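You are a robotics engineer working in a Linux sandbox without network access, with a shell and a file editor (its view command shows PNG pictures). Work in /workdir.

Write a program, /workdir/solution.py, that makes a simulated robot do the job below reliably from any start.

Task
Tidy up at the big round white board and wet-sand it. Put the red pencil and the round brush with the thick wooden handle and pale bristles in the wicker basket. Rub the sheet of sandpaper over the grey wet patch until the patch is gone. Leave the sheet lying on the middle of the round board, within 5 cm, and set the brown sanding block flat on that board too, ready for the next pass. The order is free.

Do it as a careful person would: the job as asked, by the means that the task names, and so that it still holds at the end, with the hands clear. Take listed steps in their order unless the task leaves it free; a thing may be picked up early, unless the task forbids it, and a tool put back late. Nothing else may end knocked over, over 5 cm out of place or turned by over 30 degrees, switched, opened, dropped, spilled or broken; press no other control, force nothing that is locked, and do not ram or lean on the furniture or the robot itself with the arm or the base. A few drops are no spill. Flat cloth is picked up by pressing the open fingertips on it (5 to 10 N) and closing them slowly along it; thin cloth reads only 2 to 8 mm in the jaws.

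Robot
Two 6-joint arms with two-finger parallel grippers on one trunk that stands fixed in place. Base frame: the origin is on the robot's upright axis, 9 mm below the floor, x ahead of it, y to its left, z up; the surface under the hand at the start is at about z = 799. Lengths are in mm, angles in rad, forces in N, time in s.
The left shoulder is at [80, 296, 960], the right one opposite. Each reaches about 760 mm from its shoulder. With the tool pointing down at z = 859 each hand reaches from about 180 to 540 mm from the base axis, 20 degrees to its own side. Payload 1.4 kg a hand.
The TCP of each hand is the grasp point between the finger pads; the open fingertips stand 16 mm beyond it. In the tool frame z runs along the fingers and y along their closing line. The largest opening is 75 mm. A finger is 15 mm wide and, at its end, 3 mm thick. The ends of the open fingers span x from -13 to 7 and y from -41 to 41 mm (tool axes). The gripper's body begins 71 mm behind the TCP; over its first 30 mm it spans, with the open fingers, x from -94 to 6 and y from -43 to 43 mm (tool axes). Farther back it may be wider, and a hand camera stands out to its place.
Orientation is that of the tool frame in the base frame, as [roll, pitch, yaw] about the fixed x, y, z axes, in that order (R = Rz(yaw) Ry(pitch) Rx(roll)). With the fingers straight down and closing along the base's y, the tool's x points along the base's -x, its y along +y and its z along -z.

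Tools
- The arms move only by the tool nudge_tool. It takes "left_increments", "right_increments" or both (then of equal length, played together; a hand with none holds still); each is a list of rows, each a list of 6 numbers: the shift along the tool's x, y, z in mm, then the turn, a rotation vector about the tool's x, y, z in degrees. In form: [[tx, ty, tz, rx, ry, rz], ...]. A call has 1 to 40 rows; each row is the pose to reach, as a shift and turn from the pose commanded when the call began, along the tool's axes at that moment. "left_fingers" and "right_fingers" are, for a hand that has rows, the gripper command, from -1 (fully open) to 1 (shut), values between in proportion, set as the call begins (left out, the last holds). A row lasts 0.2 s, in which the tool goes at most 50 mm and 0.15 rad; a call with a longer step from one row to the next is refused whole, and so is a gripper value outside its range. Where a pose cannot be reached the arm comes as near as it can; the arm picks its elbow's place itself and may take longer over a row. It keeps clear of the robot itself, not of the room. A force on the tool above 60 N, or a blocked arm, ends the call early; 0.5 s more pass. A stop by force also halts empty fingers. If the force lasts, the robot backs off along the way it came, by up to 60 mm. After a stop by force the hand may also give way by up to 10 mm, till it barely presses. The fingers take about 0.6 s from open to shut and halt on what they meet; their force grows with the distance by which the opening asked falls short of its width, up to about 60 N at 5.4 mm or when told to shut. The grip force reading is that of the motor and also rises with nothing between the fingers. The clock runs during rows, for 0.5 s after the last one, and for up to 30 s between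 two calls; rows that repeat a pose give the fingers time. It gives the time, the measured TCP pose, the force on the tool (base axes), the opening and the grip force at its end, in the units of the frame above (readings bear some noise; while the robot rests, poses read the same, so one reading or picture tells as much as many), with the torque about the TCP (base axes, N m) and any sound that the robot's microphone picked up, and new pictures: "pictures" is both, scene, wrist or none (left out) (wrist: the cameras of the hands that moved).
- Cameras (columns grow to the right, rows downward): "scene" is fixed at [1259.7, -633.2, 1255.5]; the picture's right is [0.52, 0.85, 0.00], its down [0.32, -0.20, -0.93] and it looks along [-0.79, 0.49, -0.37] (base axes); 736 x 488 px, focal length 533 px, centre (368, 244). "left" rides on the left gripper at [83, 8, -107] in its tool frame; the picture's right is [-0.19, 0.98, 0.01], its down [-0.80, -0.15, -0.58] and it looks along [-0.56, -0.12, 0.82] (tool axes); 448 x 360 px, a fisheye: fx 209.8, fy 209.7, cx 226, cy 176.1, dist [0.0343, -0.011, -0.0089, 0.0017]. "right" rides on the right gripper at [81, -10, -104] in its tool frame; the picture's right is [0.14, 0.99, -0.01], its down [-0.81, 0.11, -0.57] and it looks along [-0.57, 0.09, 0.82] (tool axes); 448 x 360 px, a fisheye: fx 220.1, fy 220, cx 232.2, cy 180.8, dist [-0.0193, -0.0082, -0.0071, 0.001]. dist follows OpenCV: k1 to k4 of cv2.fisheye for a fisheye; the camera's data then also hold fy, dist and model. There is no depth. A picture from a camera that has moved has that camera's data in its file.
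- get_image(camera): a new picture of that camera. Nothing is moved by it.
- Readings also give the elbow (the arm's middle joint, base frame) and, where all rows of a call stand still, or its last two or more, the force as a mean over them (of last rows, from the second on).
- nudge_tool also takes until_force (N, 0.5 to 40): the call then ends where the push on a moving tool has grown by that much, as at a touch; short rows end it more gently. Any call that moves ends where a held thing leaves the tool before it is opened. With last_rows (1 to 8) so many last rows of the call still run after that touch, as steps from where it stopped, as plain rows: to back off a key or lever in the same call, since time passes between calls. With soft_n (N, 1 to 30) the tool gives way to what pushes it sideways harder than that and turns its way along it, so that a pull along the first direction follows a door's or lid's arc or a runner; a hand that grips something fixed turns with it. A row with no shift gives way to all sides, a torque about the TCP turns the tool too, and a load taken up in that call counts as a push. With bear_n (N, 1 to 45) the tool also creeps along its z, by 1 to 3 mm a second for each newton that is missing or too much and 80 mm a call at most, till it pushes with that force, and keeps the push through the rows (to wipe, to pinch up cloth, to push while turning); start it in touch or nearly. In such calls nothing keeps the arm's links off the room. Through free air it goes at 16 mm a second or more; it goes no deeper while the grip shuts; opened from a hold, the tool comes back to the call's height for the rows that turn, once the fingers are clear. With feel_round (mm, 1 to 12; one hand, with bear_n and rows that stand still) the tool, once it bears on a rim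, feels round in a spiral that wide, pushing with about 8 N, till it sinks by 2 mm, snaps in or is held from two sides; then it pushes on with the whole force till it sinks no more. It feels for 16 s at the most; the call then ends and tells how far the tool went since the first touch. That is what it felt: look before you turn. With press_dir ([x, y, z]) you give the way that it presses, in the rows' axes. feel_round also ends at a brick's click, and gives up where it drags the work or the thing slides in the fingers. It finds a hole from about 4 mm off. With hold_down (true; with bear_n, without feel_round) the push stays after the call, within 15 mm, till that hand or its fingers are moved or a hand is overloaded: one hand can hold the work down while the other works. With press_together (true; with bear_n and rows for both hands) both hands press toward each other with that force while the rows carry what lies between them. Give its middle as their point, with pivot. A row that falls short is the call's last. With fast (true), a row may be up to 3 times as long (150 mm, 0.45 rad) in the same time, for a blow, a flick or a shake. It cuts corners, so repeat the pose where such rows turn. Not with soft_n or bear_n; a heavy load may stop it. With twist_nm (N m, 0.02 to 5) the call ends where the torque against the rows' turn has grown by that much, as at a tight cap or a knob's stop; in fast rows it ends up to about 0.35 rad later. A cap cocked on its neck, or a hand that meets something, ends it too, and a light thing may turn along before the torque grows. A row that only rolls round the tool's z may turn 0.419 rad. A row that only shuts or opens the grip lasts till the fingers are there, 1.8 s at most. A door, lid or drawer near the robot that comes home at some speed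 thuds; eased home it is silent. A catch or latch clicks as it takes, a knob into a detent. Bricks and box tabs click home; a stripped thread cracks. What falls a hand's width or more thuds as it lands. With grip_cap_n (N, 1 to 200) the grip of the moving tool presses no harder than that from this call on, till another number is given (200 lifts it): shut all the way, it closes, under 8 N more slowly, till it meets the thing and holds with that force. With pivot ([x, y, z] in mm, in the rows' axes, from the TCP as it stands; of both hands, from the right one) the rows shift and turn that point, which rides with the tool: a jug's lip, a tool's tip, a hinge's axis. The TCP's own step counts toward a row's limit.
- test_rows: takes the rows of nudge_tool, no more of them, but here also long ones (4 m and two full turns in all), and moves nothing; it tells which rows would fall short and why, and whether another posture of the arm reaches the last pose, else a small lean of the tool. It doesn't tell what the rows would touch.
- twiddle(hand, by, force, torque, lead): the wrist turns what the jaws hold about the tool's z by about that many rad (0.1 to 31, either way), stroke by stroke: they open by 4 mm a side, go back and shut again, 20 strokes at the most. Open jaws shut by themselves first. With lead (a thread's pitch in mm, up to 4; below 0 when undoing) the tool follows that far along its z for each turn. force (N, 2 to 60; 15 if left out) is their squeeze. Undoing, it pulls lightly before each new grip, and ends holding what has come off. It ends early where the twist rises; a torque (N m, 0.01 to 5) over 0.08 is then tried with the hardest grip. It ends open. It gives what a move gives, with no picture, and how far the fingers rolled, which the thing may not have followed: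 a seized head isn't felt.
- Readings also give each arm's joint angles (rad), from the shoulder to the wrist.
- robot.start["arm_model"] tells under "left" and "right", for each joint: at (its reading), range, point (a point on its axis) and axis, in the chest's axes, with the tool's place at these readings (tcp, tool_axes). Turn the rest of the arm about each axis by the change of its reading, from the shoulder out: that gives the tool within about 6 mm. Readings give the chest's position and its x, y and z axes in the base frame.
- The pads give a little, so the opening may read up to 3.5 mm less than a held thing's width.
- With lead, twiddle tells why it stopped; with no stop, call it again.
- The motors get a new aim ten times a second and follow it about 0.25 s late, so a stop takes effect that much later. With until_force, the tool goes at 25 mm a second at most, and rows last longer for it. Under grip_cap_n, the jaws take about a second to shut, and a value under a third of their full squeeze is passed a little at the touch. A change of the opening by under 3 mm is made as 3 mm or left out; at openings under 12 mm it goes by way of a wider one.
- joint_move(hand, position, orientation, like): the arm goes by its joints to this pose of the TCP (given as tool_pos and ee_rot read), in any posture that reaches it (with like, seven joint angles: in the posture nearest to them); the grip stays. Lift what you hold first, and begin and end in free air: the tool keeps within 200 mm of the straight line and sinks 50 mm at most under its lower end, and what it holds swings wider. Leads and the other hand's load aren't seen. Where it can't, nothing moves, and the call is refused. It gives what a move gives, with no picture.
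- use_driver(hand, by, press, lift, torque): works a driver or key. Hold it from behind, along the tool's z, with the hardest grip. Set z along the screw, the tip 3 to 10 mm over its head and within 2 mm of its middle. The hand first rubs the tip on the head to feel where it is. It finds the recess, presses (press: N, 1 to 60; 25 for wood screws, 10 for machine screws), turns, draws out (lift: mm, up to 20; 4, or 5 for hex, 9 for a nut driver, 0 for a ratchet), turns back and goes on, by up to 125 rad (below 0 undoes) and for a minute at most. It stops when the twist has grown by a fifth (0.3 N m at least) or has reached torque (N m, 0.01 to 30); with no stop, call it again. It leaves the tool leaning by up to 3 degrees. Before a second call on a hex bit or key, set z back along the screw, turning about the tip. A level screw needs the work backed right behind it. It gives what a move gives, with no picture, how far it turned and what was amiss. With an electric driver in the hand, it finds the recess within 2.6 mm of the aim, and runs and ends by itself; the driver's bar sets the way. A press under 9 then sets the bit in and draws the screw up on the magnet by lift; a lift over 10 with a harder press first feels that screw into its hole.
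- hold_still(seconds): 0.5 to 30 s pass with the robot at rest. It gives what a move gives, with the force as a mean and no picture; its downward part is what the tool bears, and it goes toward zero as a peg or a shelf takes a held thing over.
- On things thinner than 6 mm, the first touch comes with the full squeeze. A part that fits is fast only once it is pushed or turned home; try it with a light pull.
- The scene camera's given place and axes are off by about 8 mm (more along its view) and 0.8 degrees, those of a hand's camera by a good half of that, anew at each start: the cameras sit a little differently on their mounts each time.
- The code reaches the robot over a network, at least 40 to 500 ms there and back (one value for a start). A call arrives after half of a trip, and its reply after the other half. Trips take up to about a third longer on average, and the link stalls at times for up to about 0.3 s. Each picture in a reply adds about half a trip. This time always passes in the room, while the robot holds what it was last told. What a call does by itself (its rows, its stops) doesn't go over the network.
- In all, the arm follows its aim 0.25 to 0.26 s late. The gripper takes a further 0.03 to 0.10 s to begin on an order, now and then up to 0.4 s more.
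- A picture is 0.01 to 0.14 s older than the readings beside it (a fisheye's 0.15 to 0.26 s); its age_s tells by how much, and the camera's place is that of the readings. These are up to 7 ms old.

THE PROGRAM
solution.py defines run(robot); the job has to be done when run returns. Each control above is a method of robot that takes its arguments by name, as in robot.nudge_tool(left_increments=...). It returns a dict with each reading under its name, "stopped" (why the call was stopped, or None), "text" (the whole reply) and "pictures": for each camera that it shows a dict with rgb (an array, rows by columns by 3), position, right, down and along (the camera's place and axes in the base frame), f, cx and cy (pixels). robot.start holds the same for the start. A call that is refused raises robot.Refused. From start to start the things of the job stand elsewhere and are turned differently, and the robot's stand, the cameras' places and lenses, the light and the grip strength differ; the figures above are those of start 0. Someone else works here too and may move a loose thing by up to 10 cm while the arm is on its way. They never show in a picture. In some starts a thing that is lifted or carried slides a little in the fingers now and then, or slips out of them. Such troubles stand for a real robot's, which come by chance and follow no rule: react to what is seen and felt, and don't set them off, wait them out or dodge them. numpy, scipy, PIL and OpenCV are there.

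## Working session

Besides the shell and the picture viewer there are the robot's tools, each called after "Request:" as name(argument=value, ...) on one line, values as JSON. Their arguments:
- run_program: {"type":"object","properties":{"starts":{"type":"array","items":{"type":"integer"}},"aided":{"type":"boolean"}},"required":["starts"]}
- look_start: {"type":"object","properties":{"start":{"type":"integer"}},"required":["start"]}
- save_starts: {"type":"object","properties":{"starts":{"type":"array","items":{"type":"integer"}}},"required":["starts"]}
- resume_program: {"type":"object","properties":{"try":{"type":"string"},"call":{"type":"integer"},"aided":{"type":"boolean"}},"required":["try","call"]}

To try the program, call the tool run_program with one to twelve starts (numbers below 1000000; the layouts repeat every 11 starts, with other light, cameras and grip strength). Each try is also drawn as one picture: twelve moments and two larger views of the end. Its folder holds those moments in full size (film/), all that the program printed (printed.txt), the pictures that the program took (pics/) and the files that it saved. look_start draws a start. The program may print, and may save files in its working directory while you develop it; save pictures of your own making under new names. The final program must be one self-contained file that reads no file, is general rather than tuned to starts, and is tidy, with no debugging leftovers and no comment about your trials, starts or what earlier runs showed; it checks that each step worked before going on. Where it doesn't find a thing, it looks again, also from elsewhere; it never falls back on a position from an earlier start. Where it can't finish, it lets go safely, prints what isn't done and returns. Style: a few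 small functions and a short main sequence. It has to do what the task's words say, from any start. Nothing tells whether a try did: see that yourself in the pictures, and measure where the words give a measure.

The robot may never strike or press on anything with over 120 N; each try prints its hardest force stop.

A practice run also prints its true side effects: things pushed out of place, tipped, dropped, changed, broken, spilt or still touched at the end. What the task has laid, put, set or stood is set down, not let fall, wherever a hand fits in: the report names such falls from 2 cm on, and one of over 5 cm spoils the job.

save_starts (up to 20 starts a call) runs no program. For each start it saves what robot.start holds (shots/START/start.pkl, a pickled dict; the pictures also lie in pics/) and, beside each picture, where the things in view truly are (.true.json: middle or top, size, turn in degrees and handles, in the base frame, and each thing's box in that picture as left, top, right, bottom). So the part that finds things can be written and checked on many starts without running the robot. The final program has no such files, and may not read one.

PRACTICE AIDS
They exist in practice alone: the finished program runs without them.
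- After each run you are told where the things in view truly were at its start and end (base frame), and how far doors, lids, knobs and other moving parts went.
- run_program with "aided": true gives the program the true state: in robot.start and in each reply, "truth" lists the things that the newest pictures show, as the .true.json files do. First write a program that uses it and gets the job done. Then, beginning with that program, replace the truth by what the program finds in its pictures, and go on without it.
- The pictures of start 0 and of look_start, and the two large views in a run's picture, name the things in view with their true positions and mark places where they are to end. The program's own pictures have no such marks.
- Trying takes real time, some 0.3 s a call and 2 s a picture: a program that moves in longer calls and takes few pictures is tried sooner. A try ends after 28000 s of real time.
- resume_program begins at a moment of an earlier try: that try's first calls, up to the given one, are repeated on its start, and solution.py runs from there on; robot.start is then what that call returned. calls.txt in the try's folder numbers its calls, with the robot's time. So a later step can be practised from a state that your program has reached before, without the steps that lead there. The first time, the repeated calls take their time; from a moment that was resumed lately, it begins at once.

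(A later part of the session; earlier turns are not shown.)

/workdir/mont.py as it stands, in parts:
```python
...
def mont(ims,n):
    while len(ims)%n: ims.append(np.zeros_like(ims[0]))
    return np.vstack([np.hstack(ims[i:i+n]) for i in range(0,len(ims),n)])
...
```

```bash
cd /workdir && ls runs/043_start3001 runs/043_start3001/film && ls runs/043_start3001/pics | head -80 | tr '\n' ' '; cat mont.py; f=$(ls runs/043_start3001/pics/*right.json | tail -1); cat $f
```

```text
runs/043_start3001:
calls.txt
film
film.png
pics
printed.txt
solution.py

runs/043_start3001/film:
00_0s.png
01_17s.png
02_46s.png
03_70s.png
04_88s.png
05_105s.png
06_127s.png
07_150s.png
08_185s.png
09_238s.png
10_280s.png
11_318s.png
000_left.json 000_left.png 000_right.json 000_right.png 000_scene.json 000_scene.png 006_left.json 006_left.png 009_left.json 009_left.png 012_right.json 012_right.png 015_right.json 015_right.png 017_right.json 017_right.png 019_right.json 019_right.png 022_right.json 022_right.png 025_right.json 025_right.png 027_right.json 027_right.png 041_right.json 041_right.png 056_right.json 056_right.png 063_left.json 063_left.png 065_left.json 065_left.png 089_left.json 089_left.png 104_left.json 104_left.png 109_right.json 109_right.png 111_right.json 111_right.png 120_right.json 120_right.png 123_right.json 123_right.png 125_right.json 125_right.png 128_right.json 128_right.png 130_right.json 130_right.png 133_right.json 133_right.png 136_right.json 136_right.png 138_right.json 138_right.png 141_right.json 141_right.png 143_right.json 143_right.png 145_right.json 145_right.png 148_right.json 148_right.png 150_right.json 150_right.png 152_right.json 152_right.png 156_right.json 156_right.png 158_right.json 158_right.png 160_right.json 160_right.png 163_right.json 163_right.png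 165_right.json 165_right.png 176_right.json 176_right.png import pickle, numpy as np, cv2
def mont(ims,n):
    while len(ims)%n: ims.append(np.zeros_like(ims[0]))
    return np.vstack([np.hstack(ims[i:i+n]) for i in range(0,len(ims),n)])
if __name__=='__main__':
    S=[pickle.load(open(f'shots/{s}/start.pkl','rb')) for s in range(12)]
    cv2.imwrite('my/scA.png',mont([s['pictures']['scene']['rgb'][:,:,::-1] for s in S[:6]],2))
    cv2.imwrite('my/scB.png',mont([s['pictures']['scene']['rgb'][:,:,::-1] for s in S[6:]],2))
    cv2.imwrite('my/r.png',mont([s['pictures']['right']['rgb'][:,:,::-1] for s in S],4))
    cv2.imwrite('my/l.png',mont([s['pictures']['left']['rgb'][:,:,::-1] for s in S],4))
{"position": [248.1, -159.0, 1119.4], "right": [-0.734, 0.6792, -0.0014], "down": [0.3447, 0.3743, 0.8609], "along": [0.5852, 0.6313, -0.5088], "f": 226.0, "cx": 224.7, "cy": 176.7, "fy": 225.9, "dist": [-0.0252, -0.025, -0.0122, 0.0003], "model": "fisheye", "age_s": 0.166}
```

View /workdir/runs/043_start3010/film.png

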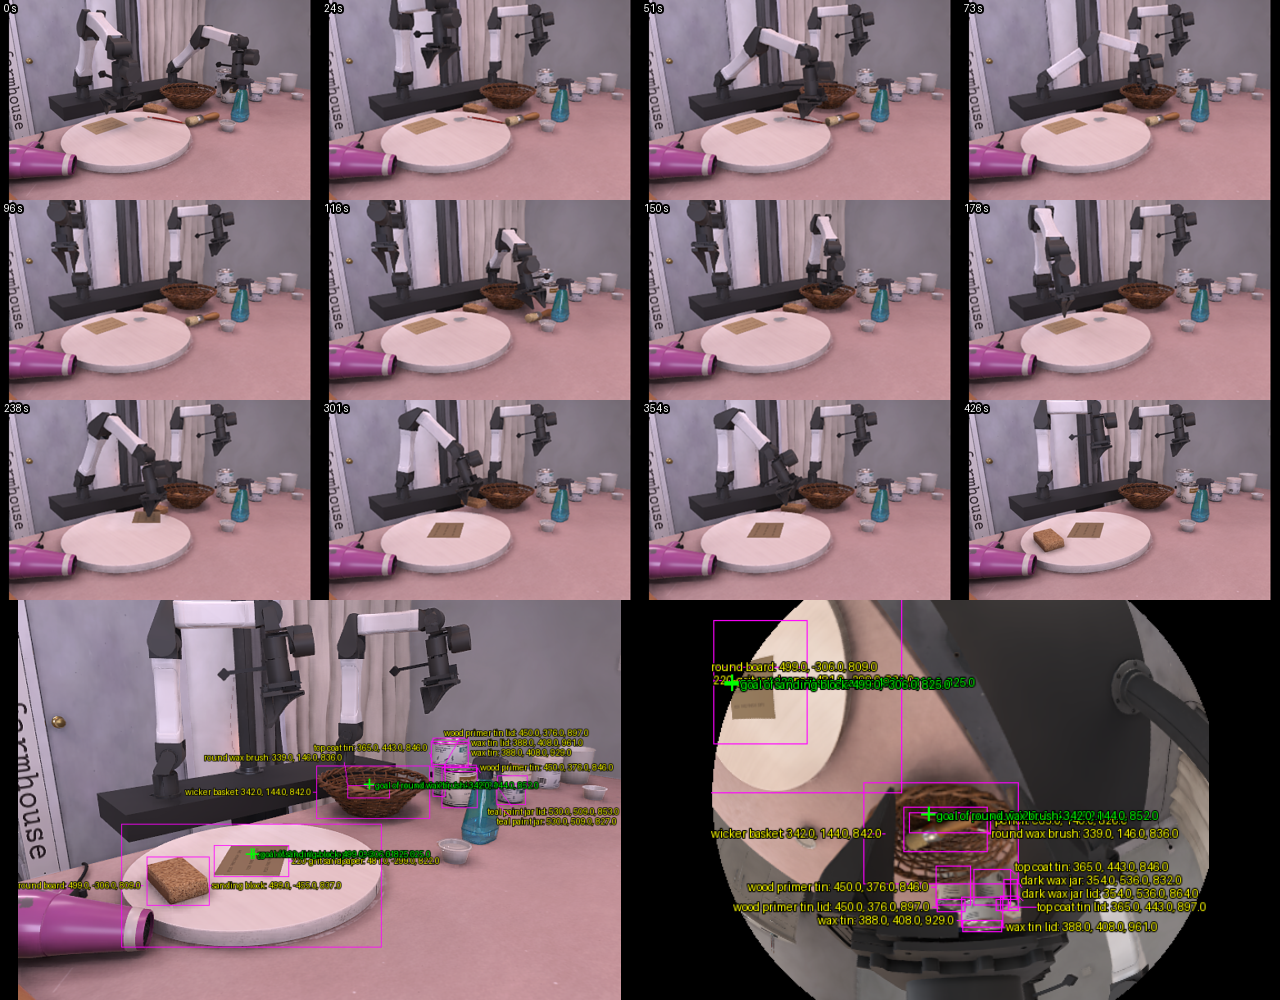

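```bash
cd /workdir && cat > finp.py <<'E'
import sys,glob,cv2,numpy as np
from mont import mont
ims=[]
for d in sorted(glob.glob(f'runs/{int(sys.argv[1]):03d}_start*')):
    r=sorted(glob.glob(d+'/pics/*_right.png'))[1:]
    for f,t in ((r[1],'before'),(r[-4],'after')):
        im=cv2.imread(f)[0:270,44:404].copy()
        cv2.putText(im,d.split('start')[1]+' '+t,(4,14),0,0.5,(0,255,255),1)
        ims.append(im)
cv2.imwrite('my/a.png',mont(ims[:12],4)); cv2.imwrite('my/b.png',mont(ims[12:],4))
E
python3 finp.py 43; grep -n -i "left the tool" runs/043_*/calls.txt | cut -c1-250; for s in 3002 3010; do sed -n 1,3p runs/043_start$s/calls.txt; done
```

```text
1 1.9 s nudge_tool
2 3.9 s nudge_tool
3 5.8 s nudge_tool
1 2.0 s nudge_tool
2 4.1 s nudge_tool
3 6.3 s nudge_tool
```

View /workdir/my/a.png

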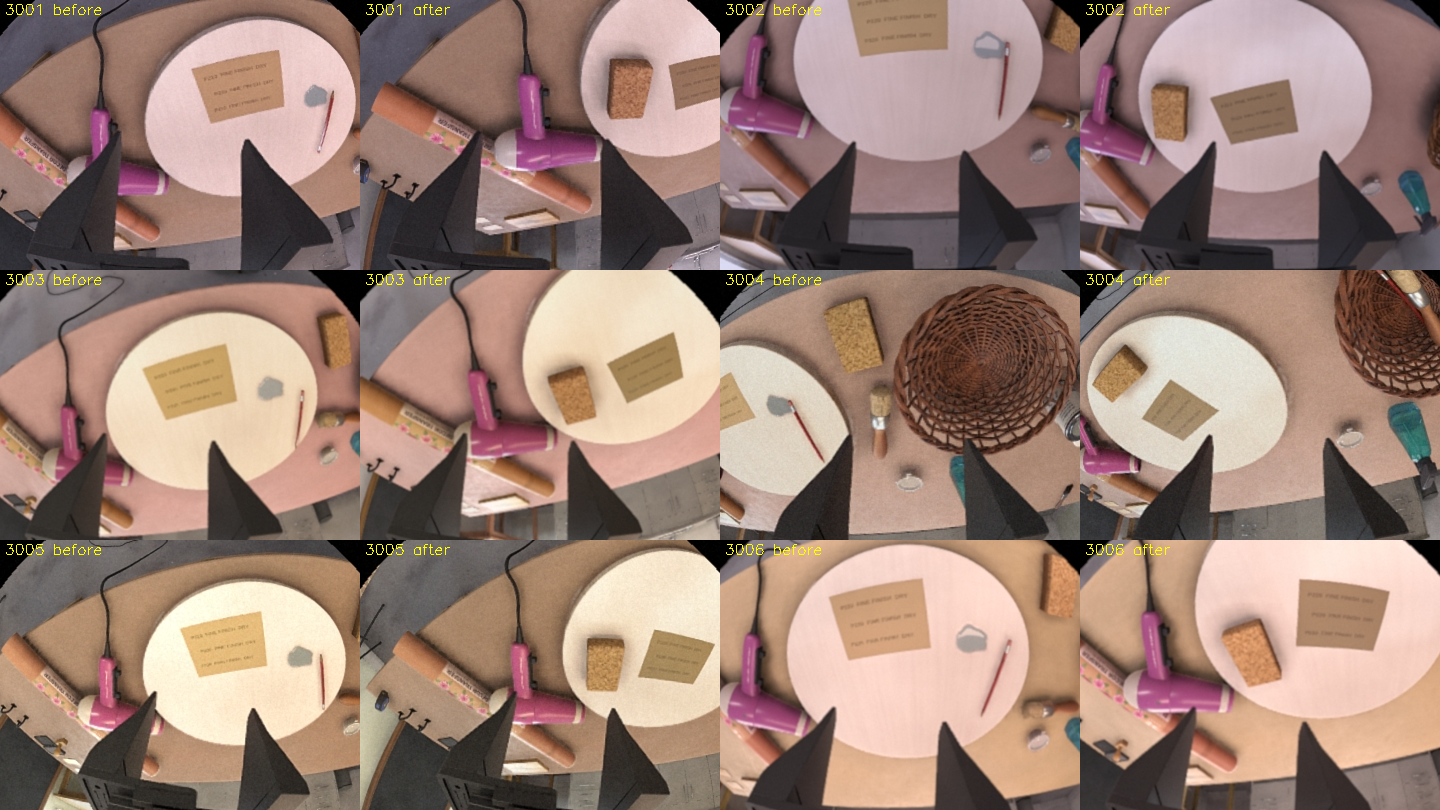

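View /workdir/my/b.png

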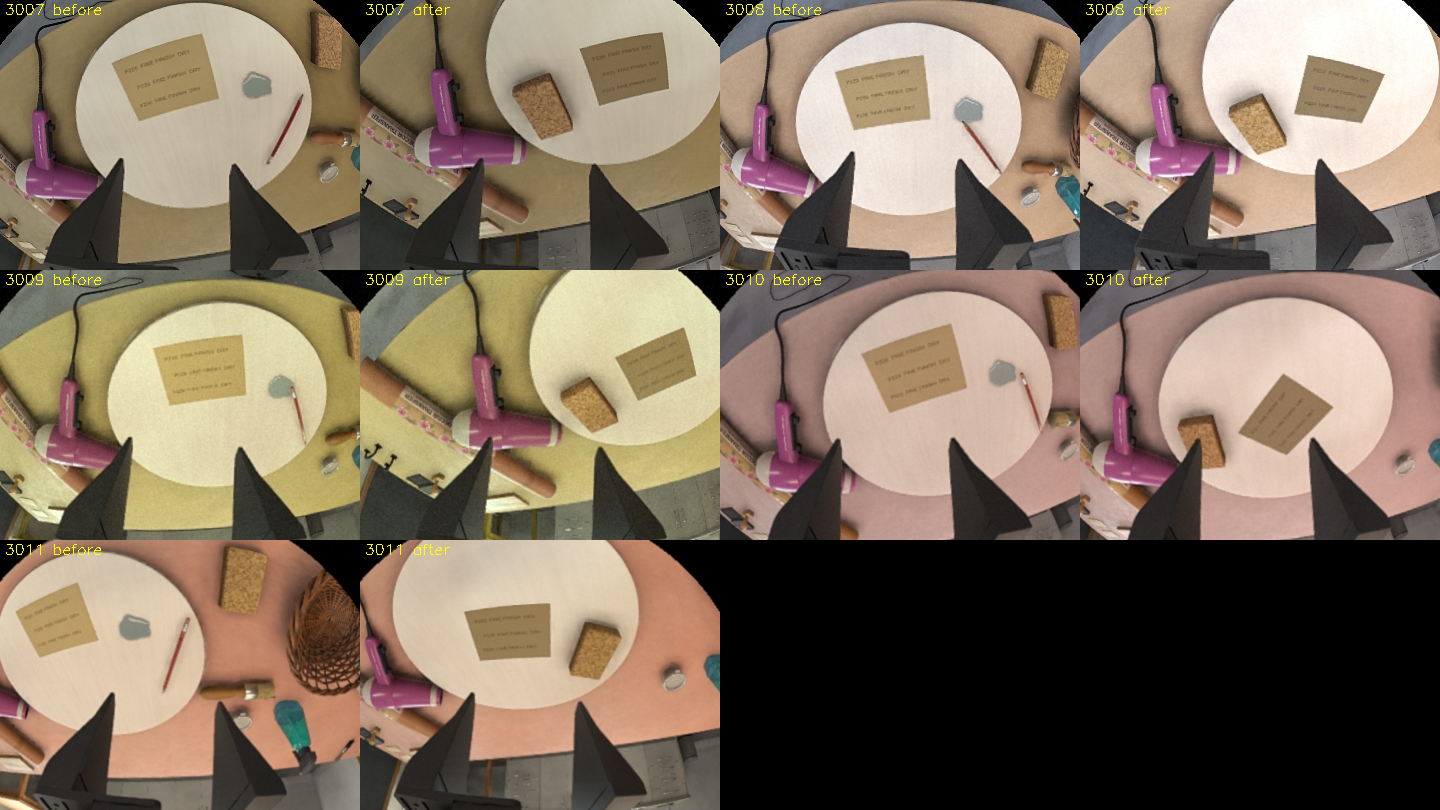

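```bash
cd /workdir && cat > finq.py <<'E'
import sys,glob,cv2,numpy as np
from mont import mont
ims=[]
for d in sorted(glob.glob(f'runs/{int(sys.argv[1]):03d}_start*')):
    r=sorted(glob.glob(d+'/pics/*_right.png'))[1:]
    im=cv2.imread(r[-3])[0:250,0:400].copy()
    im=cv2.resize(im,None,fx=1.2,fy=1.2,interpolation=cv2.INTER_CUBIC)
    cv2.putText(im,d.split('start')[1],(4,14),0,0.5,(0,255,255),1)
    ims.append(im)
cv2.imwrite('my/a.png',mont(ims,3))
E
python3 finq.py 43; grep -v "s nudge_tool$" runs/043_start3002/calls.txt runs/043_start3010/calls.txt | head; ls runs/043_start3002/pics/*.png | xargs -n1 basename | tr '\n' ' '; echo; ls runs/043_start3010/pics/*.png | xargs -n1 basename | tr '\n' ' '
```

```text
000_left.png 000_right.png 000_scene.png 006_left.png 009_left.png 012_right.png 015_right.png 017_right.png 020_right.png 023_right.png 026_right.png 028_right.png 043_right.png 058_right.png 061_right.png 063_right.png 086_right.png 103_right.png 105_right.png 108_right.png 117_right.png 119_right.png 122_right.png 125_right.png 127_right.png 130_right.png 133_right.png 135_right.png 138_right.png 140_right.png 142_right.png 145_right.png 147_right.png 150_right.png 153_right.png 155_right.png 173_left.png 175_left.png 178_right.png 180_right.png 183_right.png 185_right.png 187_right.png 190_right.png 192_right.png 207_right.png 222_right.png 226_left.png 229_left.png 232_right.png 234_right.png 236_right.png 238_right.png 240_right.png 
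000_left.png 000_right.png 000_scene.png 006_left.png 009_left.png 013_right.png 015_right.png 018_right.png 020_right.png 023_right.png 026_right.png 028_right.png 043_right.png 061_right.png 068_left.png 070_left.png 073_left.png 075_left.png 098_left.png 117_left.png 122_right.png 125_right.png 134_right.png 136_right.png 138_right.png 141_right.png 143_right.png 146_right.png 148_right.png 151_right.png 153_right.png 156_right.png 158_right.png 160_right.png 162_right.png 165_right.png 168_right.png 170_right.png 173_right.png 190_left.png 192_left.png 196_right.png 198_right.png 200_right.png 202_right.png 205_right.png 207_right.png 209_right.png 223_right.png 239_right.png 244_left.png 246_left.png 249_right.png 251_right.png 254_right.png 256_right.png 258_right.png 
```

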